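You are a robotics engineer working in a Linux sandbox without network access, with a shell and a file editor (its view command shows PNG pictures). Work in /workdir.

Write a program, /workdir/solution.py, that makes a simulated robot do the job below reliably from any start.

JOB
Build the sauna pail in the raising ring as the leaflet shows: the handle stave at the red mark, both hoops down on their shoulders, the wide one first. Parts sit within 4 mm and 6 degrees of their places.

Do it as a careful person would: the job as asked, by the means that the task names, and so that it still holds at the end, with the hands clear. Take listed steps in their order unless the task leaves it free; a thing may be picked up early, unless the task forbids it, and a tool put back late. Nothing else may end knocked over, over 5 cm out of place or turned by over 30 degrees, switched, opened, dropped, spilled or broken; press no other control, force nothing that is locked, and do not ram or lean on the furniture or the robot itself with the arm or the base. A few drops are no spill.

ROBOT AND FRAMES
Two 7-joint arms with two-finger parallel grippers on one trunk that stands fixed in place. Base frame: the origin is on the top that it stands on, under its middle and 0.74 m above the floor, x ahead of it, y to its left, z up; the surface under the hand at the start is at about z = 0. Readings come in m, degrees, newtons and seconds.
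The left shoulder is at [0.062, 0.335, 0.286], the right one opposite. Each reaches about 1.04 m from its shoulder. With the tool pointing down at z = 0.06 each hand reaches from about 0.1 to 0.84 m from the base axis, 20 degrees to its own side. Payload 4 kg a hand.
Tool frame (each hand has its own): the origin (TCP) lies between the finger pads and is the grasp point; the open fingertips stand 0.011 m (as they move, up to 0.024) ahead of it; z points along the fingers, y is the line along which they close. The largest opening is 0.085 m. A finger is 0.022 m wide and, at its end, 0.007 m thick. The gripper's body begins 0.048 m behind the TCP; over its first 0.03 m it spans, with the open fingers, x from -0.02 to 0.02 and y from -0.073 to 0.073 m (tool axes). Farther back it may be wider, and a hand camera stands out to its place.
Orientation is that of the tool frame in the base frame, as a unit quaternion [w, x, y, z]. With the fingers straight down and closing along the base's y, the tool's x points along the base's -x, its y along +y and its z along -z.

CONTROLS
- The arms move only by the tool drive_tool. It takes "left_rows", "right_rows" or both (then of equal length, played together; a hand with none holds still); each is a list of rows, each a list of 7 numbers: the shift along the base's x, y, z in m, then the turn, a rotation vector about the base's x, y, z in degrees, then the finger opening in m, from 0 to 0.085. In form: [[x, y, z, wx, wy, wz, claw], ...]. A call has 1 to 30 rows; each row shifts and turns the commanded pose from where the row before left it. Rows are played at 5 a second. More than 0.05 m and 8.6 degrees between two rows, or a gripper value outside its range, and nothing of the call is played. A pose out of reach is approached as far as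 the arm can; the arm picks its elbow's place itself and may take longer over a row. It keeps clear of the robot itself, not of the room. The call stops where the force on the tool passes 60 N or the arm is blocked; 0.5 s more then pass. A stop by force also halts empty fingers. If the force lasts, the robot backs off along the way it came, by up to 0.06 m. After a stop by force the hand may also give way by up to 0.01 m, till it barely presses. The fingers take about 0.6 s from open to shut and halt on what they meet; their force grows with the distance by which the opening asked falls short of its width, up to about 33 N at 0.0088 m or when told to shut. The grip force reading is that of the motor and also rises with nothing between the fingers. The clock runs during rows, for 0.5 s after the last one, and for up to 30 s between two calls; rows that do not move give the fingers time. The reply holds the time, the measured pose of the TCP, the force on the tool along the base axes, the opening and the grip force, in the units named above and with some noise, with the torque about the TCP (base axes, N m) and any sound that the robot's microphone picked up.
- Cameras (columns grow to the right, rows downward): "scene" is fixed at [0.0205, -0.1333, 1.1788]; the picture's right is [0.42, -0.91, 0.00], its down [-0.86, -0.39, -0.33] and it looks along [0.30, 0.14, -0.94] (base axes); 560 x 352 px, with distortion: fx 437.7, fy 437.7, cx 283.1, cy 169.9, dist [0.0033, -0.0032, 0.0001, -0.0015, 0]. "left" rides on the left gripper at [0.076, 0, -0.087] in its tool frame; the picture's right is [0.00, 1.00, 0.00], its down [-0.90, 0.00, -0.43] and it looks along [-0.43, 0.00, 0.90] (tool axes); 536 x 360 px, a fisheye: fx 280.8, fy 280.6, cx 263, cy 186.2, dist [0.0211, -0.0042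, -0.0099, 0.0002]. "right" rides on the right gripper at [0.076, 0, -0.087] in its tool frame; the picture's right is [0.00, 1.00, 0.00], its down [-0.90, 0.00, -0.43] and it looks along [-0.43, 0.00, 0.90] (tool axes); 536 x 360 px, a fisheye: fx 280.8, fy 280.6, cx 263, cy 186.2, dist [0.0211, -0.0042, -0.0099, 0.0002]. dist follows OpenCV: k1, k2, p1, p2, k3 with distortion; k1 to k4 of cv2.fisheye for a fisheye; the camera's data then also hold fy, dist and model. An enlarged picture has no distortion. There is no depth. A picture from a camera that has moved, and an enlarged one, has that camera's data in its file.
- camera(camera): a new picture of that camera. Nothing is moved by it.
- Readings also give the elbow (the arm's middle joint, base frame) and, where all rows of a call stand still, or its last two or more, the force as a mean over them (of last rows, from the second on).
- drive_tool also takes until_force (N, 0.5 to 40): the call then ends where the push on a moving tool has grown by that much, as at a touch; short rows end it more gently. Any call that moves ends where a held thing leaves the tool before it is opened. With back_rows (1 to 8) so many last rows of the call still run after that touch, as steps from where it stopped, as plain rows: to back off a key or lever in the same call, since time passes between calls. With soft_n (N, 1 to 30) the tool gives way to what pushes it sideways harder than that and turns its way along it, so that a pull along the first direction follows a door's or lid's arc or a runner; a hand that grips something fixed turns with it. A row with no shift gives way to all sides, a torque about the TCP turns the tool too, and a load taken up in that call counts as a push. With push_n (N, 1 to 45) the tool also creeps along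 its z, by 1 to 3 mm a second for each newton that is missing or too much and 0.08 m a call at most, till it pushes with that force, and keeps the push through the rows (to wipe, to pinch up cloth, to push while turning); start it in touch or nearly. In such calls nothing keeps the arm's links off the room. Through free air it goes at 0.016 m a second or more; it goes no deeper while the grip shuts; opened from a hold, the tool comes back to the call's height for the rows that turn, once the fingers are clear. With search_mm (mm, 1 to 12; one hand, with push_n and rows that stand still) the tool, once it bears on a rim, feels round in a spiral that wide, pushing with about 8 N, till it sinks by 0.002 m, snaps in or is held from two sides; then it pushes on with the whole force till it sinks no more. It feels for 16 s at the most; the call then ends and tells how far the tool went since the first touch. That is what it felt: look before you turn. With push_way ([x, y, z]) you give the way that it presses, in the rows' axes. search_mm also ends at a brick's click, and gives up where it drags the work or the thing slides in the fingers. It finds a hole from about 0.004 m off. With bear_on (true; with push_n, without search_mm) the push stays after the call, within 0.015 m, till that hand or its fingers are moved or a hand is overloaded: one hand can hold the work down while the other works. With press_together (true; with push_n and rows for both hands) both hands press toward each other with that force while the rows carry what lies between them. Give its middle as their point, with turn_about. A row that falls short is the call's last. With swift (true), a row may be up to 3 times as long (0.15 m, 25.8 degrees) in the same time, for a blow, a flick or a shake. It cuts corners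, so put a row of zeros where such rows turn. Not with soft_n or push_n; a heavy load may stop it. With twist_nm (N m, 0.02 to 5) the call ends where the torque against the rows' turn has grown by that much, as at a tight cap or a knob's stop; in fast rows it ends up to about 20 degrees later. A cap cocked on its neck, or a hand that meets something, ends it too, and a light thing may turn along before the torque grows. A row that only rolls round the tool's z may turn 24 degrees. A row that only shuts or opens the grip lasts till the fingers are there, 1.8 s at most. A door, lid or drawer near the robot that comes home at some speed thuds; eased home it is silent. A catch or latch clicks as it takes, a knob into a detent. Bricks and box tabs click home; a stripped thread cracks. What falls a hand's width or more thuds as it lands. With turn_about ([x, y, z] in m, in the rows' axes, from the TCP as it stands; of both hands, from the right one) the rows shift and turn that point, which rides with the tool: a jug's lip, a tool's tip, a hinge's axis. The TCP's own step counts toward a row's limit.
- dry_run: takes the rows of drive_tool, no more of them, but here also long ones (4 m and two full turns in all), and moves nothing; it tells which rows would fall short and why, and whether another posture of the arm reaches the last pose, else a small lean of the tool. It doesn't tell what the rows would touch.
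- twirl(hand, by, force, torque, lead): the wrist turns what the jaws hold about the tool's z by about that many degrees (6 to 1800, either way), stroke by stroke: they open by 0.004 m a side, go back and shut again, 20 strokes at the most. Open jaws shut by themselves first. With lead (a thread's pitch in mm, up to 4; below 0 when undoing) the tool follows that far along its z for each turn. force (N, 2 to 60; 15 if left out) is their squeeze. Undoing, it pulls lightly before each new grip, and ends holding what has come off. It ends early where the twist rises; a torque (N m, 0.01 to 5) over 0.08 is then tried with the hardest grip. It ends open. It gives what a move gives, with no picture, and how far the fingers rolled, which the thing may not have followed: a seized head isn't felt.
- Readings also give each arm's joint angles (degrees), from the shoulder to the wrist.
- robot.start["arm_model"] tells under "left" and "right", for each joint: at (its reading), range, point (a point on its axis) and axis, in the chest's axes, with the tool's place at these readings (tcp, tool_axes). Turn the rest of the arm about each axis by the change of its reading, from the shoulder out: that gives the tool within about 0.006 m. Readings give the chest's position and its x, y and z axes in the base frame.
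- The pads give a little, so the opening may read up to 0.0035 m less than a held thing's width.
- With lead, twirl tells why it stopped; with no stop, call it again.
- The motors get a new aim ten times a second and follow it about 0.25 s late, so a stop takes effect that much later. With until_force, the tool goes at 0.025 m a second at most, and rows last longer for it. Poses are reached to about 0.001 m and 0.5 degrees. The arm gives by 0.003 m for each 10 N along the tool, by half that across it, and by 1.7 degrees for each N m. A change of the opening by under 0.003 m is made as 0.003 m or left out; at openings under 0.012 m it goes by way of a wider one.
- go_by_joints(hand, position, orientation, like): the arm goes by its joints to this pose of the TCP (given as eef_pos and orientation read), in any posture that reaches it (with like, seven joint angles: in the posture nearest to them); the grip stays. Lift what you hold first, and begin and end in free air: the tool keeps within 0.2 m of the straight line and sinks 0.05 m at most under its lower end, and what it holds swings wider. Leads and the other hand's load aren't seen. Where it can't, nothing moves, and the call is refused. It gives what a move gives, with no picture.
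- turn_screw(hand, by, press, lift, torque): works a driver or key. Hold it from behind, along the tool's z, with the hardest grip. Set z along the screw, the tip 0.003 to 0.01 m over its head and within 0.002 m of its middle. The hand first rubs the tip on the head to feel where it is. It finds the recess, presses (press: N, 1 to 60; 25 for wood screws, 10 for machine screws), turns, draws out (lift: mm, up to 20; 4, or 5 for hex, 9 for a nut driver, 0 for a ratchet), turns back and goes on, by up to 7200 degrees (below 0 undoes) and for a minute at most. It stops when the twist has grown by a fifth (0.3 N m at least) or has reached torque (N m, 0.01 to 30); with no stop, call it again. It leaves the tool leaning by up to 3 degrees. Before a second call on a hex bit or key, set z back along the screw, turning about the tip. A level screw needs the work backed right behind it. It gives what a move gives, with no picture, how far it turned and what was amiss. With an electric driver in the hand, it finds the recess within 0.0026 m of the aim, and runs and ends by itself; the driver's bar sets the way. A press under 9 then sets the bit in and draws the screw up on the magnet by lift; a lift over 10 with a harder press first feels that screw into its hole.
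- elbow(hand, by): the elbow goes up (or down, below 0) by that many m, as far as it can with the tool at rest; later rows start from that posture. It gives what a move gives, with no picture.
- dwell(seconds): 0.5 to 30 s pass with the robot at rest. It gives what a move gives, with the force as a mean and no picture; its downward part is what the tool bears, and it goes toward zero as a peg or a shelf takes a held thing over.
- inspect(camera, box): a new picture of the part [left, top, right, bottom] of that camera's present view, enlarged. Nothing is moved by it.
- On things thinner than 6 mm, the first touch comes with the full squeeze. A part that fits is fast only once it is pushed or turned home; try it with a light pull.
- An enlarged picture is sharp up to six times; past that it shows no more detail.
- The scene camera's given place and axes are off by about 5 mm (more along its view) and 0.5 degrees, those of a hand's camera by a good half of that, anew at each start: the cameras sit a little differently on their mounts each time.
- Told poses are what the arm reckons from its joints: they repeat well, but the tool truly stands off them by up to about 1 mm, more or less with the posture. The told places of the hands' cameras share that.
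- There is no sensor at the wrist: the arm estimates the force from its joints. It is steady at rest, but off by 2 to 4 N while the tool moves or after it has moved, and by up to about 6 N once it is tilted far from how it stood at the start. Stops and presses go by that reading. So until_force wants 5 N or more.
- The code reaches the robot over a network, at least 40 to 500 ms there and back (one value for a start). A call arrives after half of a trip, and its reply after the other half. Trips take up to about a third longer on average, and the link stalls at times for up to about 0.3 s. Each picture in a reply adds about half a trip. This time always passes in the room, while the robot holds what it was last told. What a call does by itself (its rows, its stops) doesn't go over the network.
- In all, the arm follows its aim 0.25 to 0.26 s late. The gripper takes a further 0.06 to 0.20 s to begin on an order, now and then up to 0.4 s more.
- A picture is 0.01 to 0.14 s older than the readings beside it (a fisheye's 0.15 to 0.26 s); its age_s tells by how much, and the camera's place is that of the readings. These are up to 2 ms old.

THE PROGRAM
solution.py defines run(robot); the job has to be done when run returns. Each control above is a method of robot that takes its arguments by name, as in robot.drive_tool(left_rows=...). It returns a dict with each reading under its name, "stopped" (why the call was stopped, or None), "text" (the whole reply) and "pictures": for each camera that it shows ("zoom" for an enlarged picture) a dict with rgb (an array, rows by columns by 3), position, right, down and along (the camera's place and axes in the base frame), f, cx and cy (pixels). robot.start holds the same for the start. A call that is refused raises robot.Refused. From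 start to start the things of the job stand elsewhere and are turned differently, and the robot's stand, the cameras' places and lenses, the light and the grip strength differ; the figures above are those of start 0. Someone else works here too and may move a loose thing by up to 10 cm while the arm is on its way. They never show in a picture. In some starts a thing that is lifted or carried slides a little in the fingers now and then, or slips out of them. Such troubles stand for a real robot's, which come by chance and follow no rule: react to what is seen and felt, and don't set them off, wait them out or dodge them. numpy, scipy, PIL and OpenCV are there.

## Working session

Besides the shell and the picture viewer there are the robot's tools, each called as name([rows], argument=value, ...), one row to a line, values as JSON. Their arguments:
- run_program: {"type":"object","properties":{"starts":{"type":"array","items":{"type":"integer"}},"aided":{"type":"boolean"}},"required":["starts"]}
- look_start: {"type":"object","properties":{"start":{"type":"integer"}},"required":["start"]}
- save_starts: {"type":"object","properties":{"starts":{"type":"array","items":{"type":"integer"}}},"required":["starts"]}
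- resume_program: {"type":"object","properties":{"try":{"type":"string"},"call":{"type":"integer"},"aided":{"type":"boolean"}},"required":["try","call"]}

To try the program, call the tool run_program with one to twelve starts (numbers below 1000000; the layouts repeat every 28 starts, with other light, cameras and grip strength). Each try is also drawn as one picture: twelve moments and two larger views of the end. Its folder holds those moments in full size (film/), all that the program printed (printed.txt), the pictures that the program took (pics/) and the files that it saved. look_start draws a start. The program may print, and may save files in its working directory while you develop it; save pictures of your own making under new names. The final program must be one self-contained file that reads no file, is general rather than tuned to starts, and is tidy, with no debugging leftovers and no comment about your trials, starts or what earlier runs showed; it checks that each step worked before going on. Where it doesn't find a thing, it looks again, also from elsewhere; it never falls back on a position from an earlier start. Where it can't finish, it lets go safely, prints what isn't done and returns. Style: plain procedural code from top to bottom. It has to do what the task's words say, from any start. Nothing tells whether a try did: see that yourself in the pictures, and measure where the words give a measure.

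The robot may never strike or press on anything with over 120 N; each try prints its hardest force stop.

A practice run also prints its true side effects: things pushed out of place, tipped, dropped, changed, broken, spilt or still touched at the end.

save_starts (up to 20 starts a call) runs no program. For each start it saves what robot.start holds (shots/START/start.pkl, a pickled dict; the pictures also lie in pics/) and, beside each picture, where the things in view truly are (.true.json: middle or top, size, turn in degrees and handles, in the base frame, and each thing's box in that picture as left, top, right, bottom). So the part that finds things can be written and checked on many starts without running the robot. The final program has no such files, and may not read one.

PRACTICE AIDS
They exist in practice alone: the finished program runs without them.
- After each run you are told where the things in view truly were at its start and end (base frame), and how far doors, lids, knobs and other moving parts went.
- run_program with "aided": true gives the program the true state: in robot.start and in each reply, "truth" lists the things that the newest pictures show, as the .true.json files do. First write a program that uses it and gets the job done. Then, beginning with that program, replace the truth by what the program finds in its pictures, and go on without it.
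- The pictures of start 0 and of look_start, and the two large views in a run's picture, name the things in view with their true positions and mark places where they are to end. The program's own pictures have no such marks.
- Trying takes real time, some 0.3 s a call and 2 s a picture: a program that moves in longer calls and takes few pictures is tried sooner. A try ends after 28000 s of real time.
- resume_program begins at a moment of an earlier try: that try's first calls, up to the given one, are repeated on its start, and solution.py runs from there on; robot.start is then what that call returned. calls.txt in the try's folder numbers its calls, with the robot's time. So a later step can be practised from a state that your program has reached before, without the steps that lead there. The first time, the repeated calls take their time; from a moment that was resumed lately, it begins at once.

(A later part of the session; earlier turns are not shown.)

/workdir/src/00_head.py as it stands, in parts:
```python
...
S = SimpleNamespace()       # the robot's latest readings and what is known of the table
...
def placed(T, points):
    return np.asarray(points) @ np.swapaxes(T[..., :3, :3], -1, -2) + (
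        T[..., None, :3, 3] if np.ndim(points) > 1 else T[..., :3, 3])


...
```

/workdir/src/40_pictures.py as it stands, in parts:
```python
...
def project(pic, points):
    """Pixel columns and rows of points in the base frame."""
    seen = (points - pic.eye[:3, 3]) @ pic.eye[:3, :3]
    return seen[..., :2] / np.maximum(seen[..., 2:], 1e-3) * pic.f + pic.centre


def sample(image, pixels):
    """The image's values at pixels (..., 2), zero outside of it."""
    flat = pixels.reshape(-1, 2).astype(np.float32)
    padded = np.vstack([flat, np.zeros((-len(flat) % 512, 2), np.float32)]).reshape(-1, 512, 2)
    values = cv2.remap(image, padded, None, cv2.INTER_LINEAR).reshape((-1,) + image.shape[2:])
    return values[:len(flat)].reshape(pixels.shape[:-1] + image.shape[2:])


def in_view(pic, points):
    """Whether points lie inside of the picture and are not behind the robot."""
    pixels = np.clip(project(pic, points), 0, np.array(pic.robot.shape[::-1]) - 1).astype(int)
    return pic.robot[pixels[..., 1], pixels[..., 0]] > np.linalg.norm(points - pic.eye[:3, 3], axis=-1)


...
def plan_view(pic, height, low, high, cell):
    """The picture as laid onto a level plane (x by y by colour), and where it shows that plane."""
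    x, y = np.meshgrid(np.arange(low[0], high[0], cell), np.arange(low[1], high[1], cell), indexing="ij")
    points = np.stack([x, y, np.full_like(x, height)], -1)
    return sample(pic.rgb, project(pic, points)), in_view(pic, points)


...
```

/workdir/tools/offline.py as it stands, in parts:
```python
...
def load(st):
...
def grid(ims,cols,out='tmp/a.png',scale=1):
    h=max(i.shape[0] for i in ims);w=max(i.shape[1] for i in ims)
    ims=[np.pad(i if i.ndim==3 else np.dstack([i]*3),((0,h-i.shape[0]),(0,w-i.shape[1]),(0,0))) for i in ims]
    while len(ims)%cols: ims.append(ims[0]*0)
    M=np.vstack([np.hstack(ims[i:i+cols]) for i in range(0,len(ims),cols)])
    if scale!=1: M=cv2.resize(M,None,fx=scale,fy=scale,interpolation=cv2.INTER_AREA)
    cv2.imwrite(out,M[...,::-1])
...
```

View /workdir/tmp/a.png

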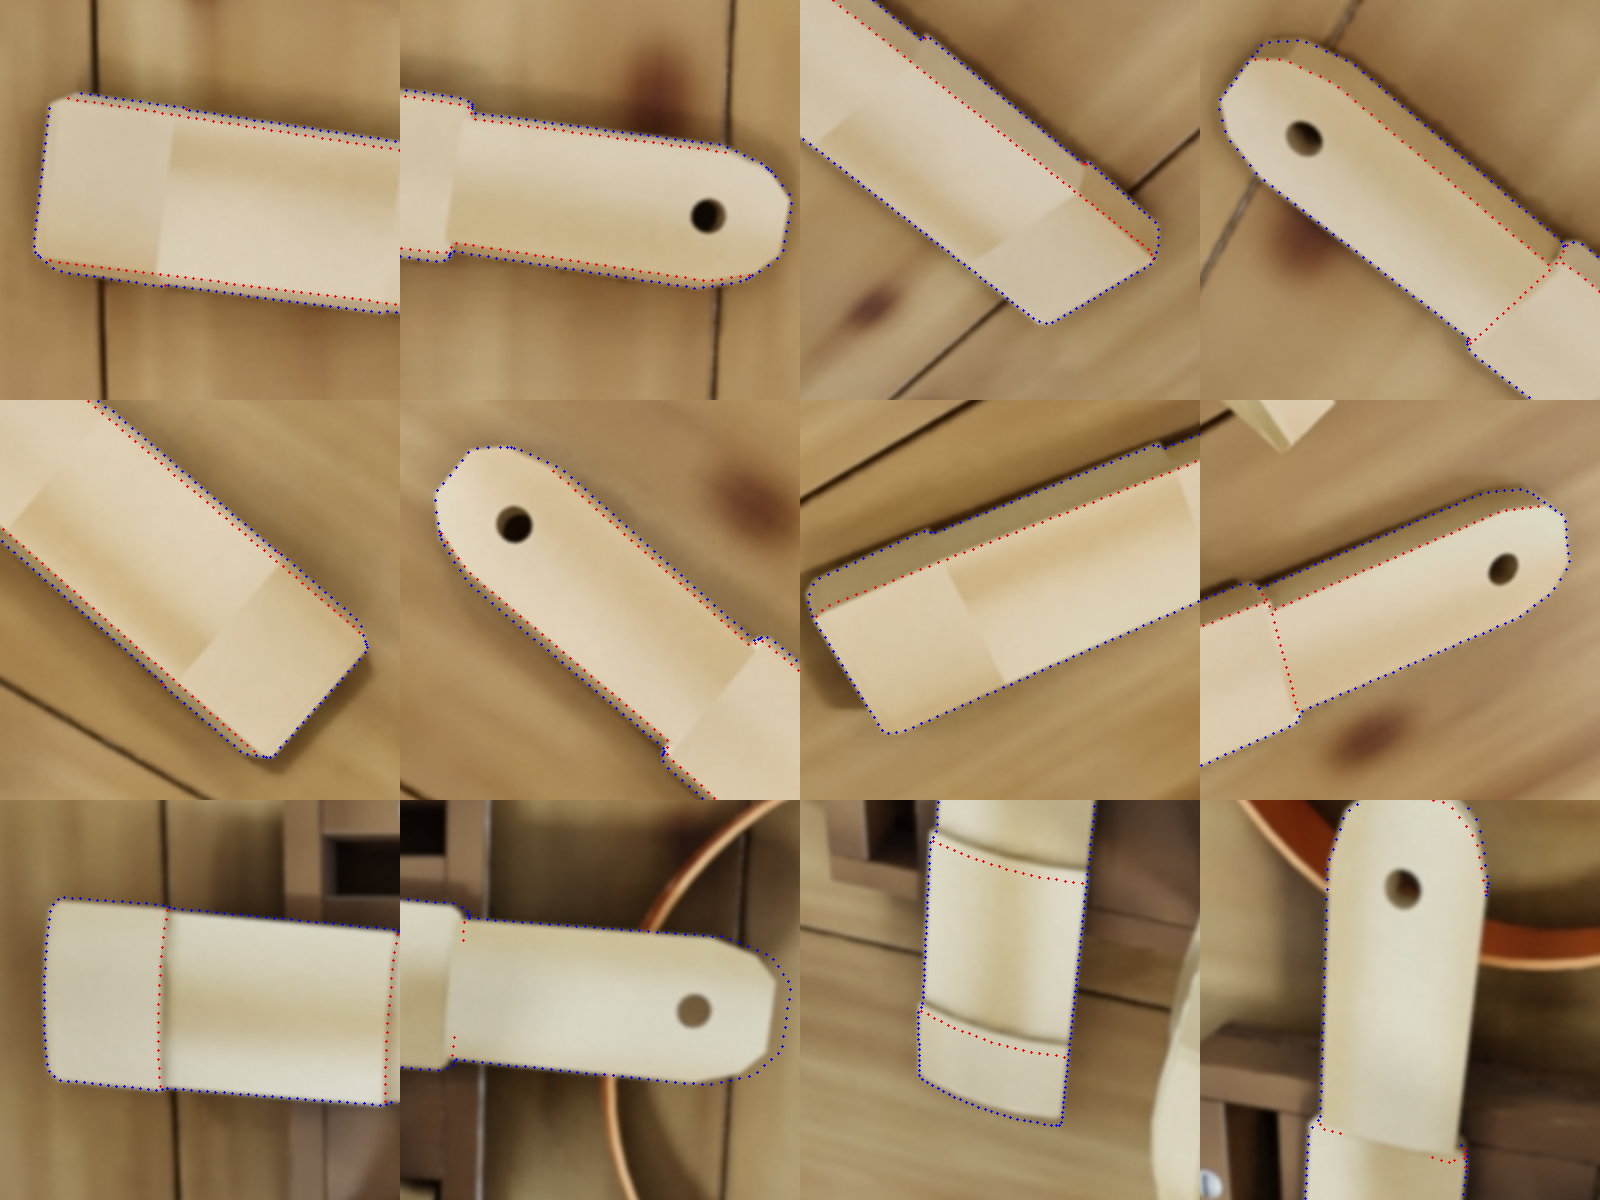

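```bash
cd /workdir && ls shots/13 shots/13/pics; python3 - <<'E'
import json,glob
for st in range(14):
    seen={}
    for f in glob.glob(f'shots/{st}/pics/*.true.json'):
        d=json.load(open(f)); d=d if isinstance(d,list) else d.get('things',d)
        for t in d: seen.setdefault(t['name'],set()).add(tuple(t['size']))
    print(st,seen)
E
```

```text
shots/13:
pics
start.pkl

shots/13/pics:
000_left.json
000_left.png
000_left.true.json
000_right.json
000_right.png
000_right.true.json
000_scene.json
000_scene.png
000_scene.true.json
0 {'handle stave': {(0.021, 0.043, 0.187)}, 'pail stave': {(0.019, 0.043, 0.115)}, 'wide hoop': {(0.157, 0.155, 0.022)}, 'narrow hoop': {(0.147, 0.145, 0.014)}, 'leaflet': {(0.42, 0.193, 0.265)}}
1 {'handle stave': {(0.021, 0.043, 0.187)}, 'pail stave': {(0.019, 0.043, 0.115)}, 'wide hoop': {(0.157, 0.155, 0.022)}, 'narrow hoop': {(0.147, 0.145, 0.014)}, 'leaflet': {(0.42, 0.193, 0.265)}}
2 {'handle stave': {(0.021, 0.043, 0.187)}, 'pail stave': {(0.019, 0.043, 0.115)}, 'wide hoop': {(0.157, 0.155, 0.022)}, 'narrow hoop': {(0.147, 0.145, 0.014)}, 'leaflet': {(0.42, 0.193, 0.265)}}
3 {'handle stave': {(0.021, 0.043, 0.187)}, 'pail stave': {(0.019, 0.043, 0.115)}, 'wide hoop': {(0.157, 0.155, 0.022)}, 'narrow hoop': {(0.147, 0.145, 0.014)}, 'leaflet': {(0.42, 0.193, 0.265)}}
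4 {'handle stave': {(0.021, 0.043, 0.187)}, 'pail stave': {(0.019, 0.043, 0.115)}, 'wide hoop': {(0.157, 0.155, 0.022)}, 'narrow hoop': {(0.147, 0.145, 0.014)}, 'leaflet': {(0.42, 0.193, 0.265)}}
5 {'handle stave': {(0.021, 0.043, 0.187)}, 'pail stave': {(0.019, 0.043, 0.115)}, 'wide hoop': {(0.157, 0.155, 0.022)}, 'narrow hoop': {(0.147, 0.145, 0.014)}, 'leaflet': {(0.42, 0.193, 0.265)}}
6 {'handle stave': {(0.021, 0.043, 0.187)}, 'pail stave': {(0.019, 0.043, 0.115)}, 'wide hoop': {(0.157, 0.155, 0.022)}, 'narrow hoop': {(0.147, 0.145, 0.014)}, 'leaflet': {(0.42, 0.193, 0.265)}}
7 {'handle stave': {(0.021, 0.043, 0.187)}, 'pail stave': {(0.019, 0.043, 0.115)}, 'wide hoop': {(0.157, 0.155, 0.022)}, 'narrow hoop': {(0.147, 0.145, 0.014)}, 'leaflet': {(0.42, 0.193, 0.265)}}
8 {'handle stave': {(0.021, 0.043, 0.187)}, 'pail stave': {(0.019, 0.043, 0.115)}, 'wide hoop': {(0.157, 0.155, 0.022)}, 'narrow hoop': {(0.147, 0.145, 0.014)}, 'leaflet': {(0.42, 0.193, 0.265)}}
9 {'handle stave': {(0.021, 0.043, 0.187)}, 'pail stave': {(0.019, 0.043, 0.115)}, 'wide hoop': {(0.157, 0.155, 0.022)}, 'narrow hoop': {(0.147, 0.145, 0.014)}, 'leaflet': {(0.42, 0.193, 0.265)}}
10 {'handle stave': {(0.021, 0.043, 0.187)}, 'pail stave': {(0.019, 0.043, 0.115)}, 'wide hoop': {(0.157, 0.155, 0.022)}, 'narrow hoop': {(0.147, 0.145, 0.014)}, 'leaflet': {(0.42, 0.193, 0.265)}}
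11 {'handle stave': {(0.021, 0.043, 0.187)}, 'pail stave': {(0.019, 0.043, 0.115)}, 'wide hoop': {(0.157, 0.155, 0.022)}, 'narrow hoop': {(0.147, 0.145, 0.014)}, 'leaflet': {(0.42, 0.193, 0.265)}}
12 {'handle stave': {(0.021, 0.043, 0.187)}, 'pail stave': {(0.019, 0.043, 0.115)}, 'wide hoop': {(0.157, 0.155, 0.022)}, 'narrow hoop': {(0.147, 0.145, 0.014)}, 'leaflet': {(0.42, 0.193, 0.265)}}
13 {'handle stave': {(0.021, 0.043, 0.187)}, 'pail stave': {(0.019, 0.043, 0.115)}, 'wide hoop': {(0.157, 0.155, 0.022)}, 'narrow hoop': {(0.147, 0.145, 0.014)}, 'leaflet': {(0.42, 0.193, 0.265)}}
```

```bash
cd /workdir && cat > tmp/v6.py <<'E'
exec(open('tools/offline.py').read())
# rail: y-z profile of view agreement
ims=[]
for st in (0,9,12):
    P,truth=load(st); pics=P['survey'][:3]
    y,z=np.meshgrid(np.arange(0.45,0.8,0.001),np.arange(0.35,-0.02,-0.001))
    row=[]
    for p in pics:
        acc=0;n=0
        for x in np.arange(-0.1,0.15,0.01):
            pts=placed(S.ring,np.stack([x+0*y,y,z],-1).reshape(-1,3)).reshape(y.shape+(3,))
            v=in_view(p,pts)[...,None]; acc=acc+sample(p.rgb,project(p,pts))*v; n=n+v
        im=np.clip(acc/np.maximum(n,1)*170,0,255).astype(np.uint8); im[::50]//=2; im[:,::50]//=2
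        row.append(im)
    ims+=row+[(np.mean(row,0)).astype(np.uint8)]
grid(ims,4)
E
python3 tmp/v6.py 2>&1 | tail; cat > tmp/v7.py <<'E'
exec(open('tools/offline.py').read())
ims=[]
for st,half in ((5,0),(2,1),(9,0),(4,1)):
    P,truth=load(st)
    for z in (0.026,0.030,0.034):
        acc=0;n=0
        for tag in P:
          if tag.startswith('close'):
            for p in P[tag]:
                lo=S.ring[:2,3]+[-0.035,0.14-0.58*half]
                pl,sh=plan_view(p,z,lo,lo+[0.1,0.3],0.0004); acc=acc+pl*sh[...,None]; n=n+sh[...,None]
        im=np.clip(acc/np.maximum(n,1)*250,0,255).astype(np.uint8); im[::25,::3]=255; im[::3,::25]=255
        ims.append(im)
grid([ims[i] for i in (0,3,1,4,2,5,7,10)],2,'tmp/b.png')
E
python3 tmp/v7.py 2>&1 | tail
```

```text
(no output)
```

View /workdir/tmp/a.png

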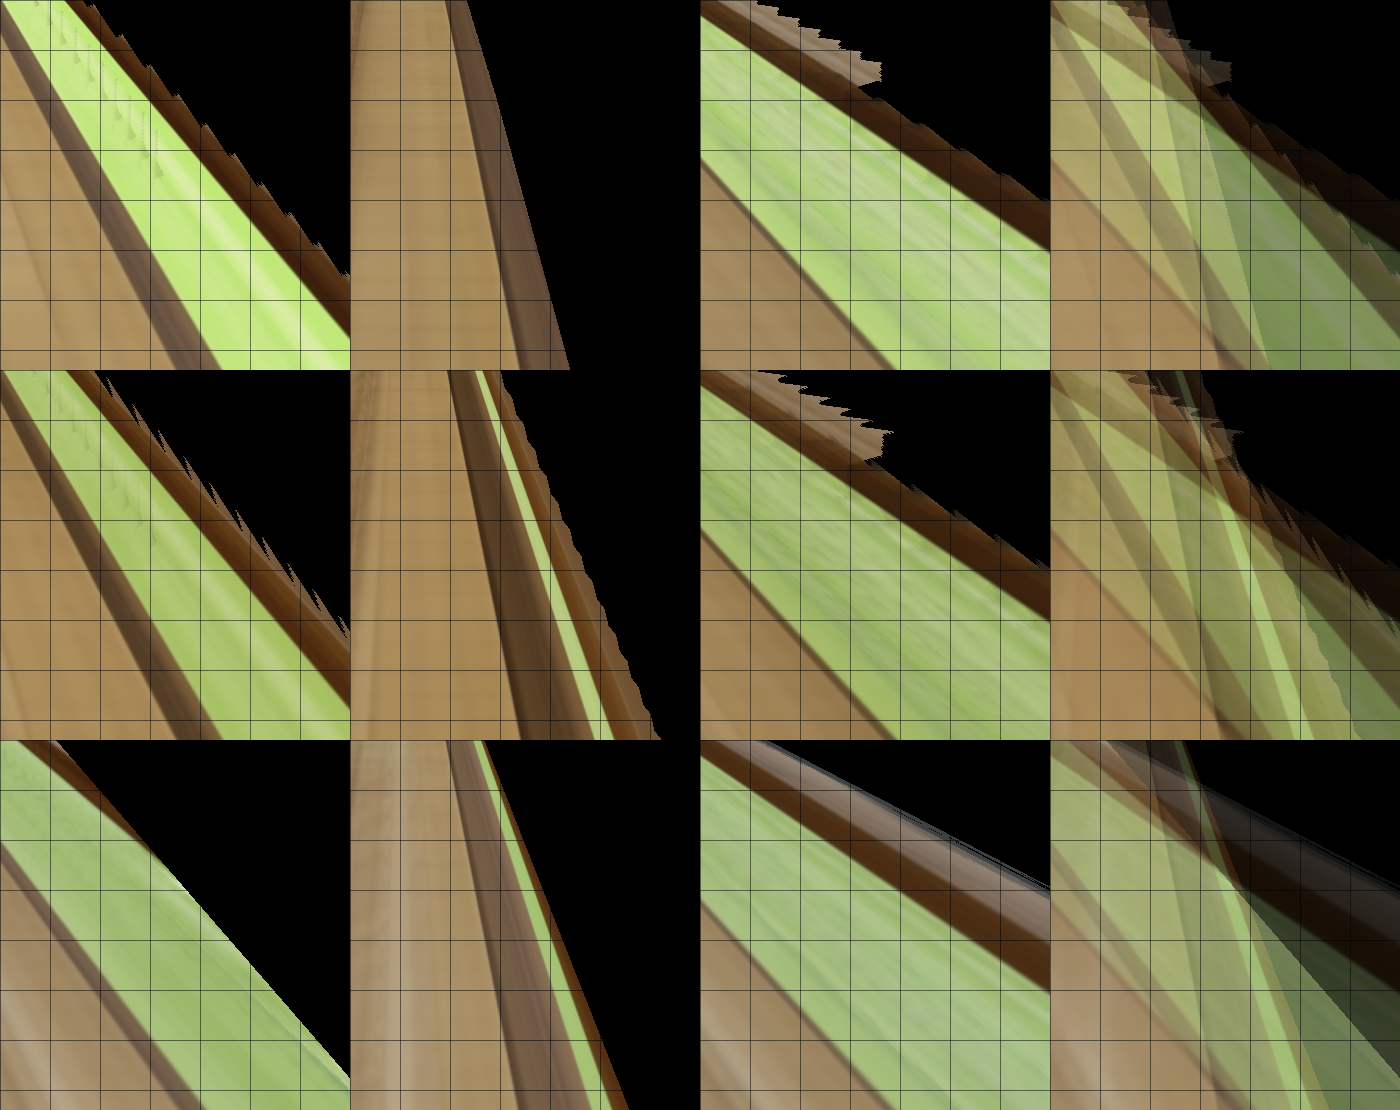

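View /workdir/tmp/b.png

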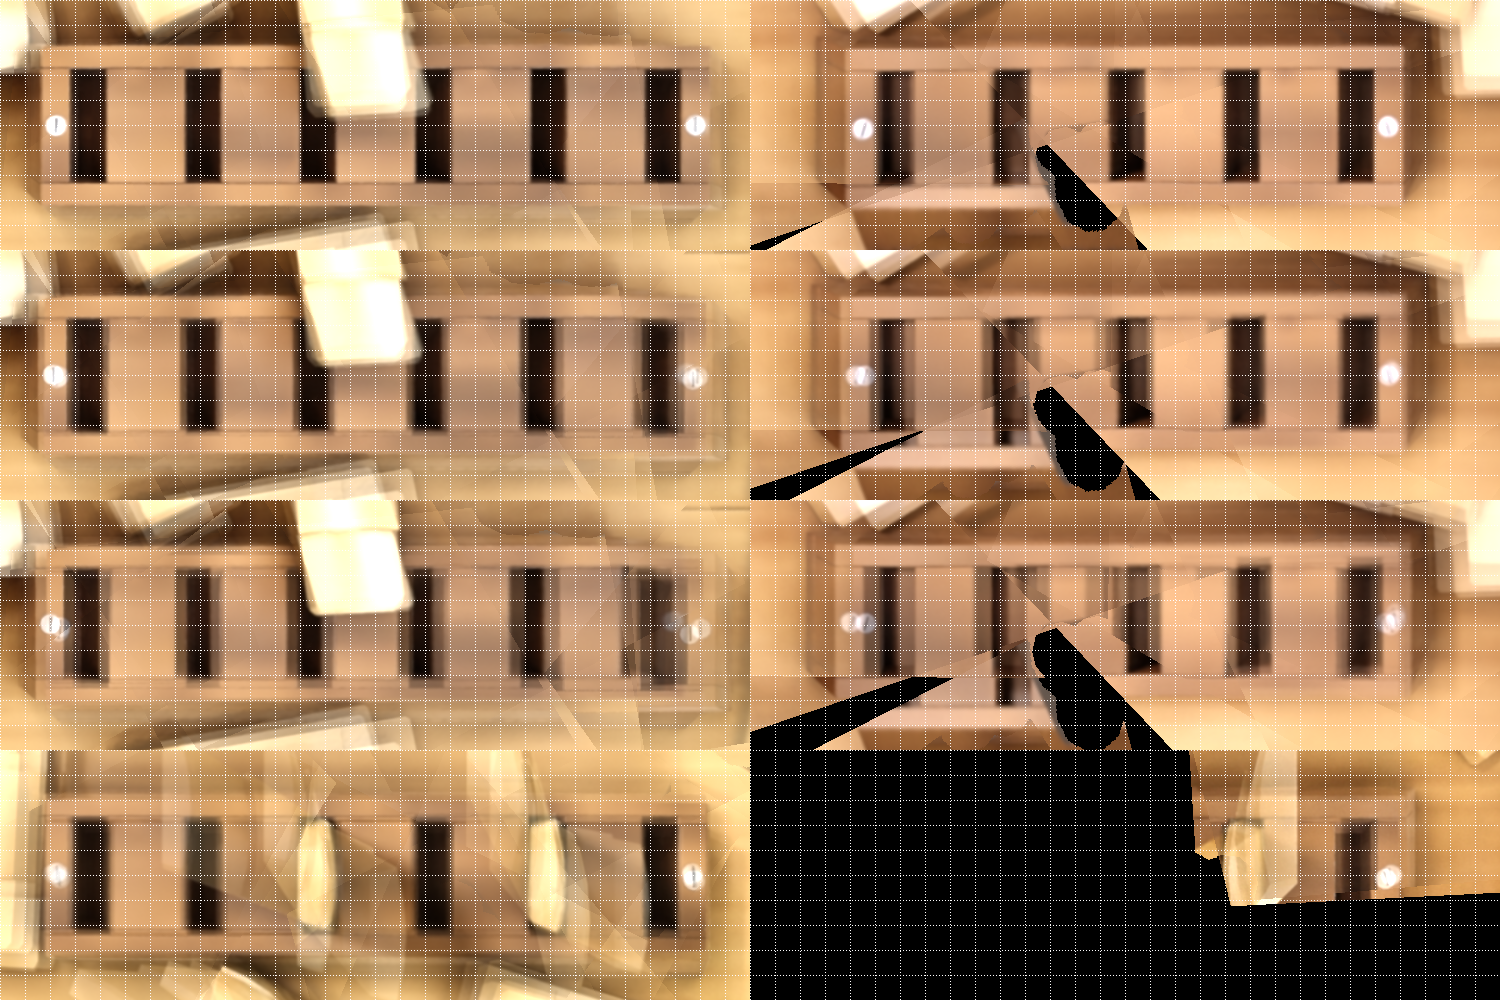

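```bash
cd /workdir && cat > tmp/v2.py <<'E'
exec(open('tools/offline.py').read())
import warnings; warnings.simplefilter('ignore')
ims=[]
for st in (0,1,9,13,7,4):
    P,truth=load(st)
    pics=P['survey']
    lo=np.array([0.05,S.ring[1,3]-0.62]);hi=np.array([0.7,lo[1]+1.24])
    def F(z,w):
        v=[]
        for p in pics:
            pl,sh=plan_view(p,z,lo,hi,0.0025); b=np.log(pl+0.02)@w; b-=np.median(b[sh]); v.append(np.where(sh,b,np.nan))
        return np.array(v)
    for m,k in ((np.nanmedian(F(0.026,[1,-2,0]),0),120),(np.nanmedian(F(0.018,[1,0,-1]),0),300),(np.nanmin(F(0,[-1,0,1]),0),200)):
        ims.append(np.clip(np.nan_to_num(m)*k+80,0,255).astype(np.uint8)[::-1,::-1])
grid(ims,3)
E
python3 tmp/v2.py 2>&1 | tail -3
```

```text
(no output)
```

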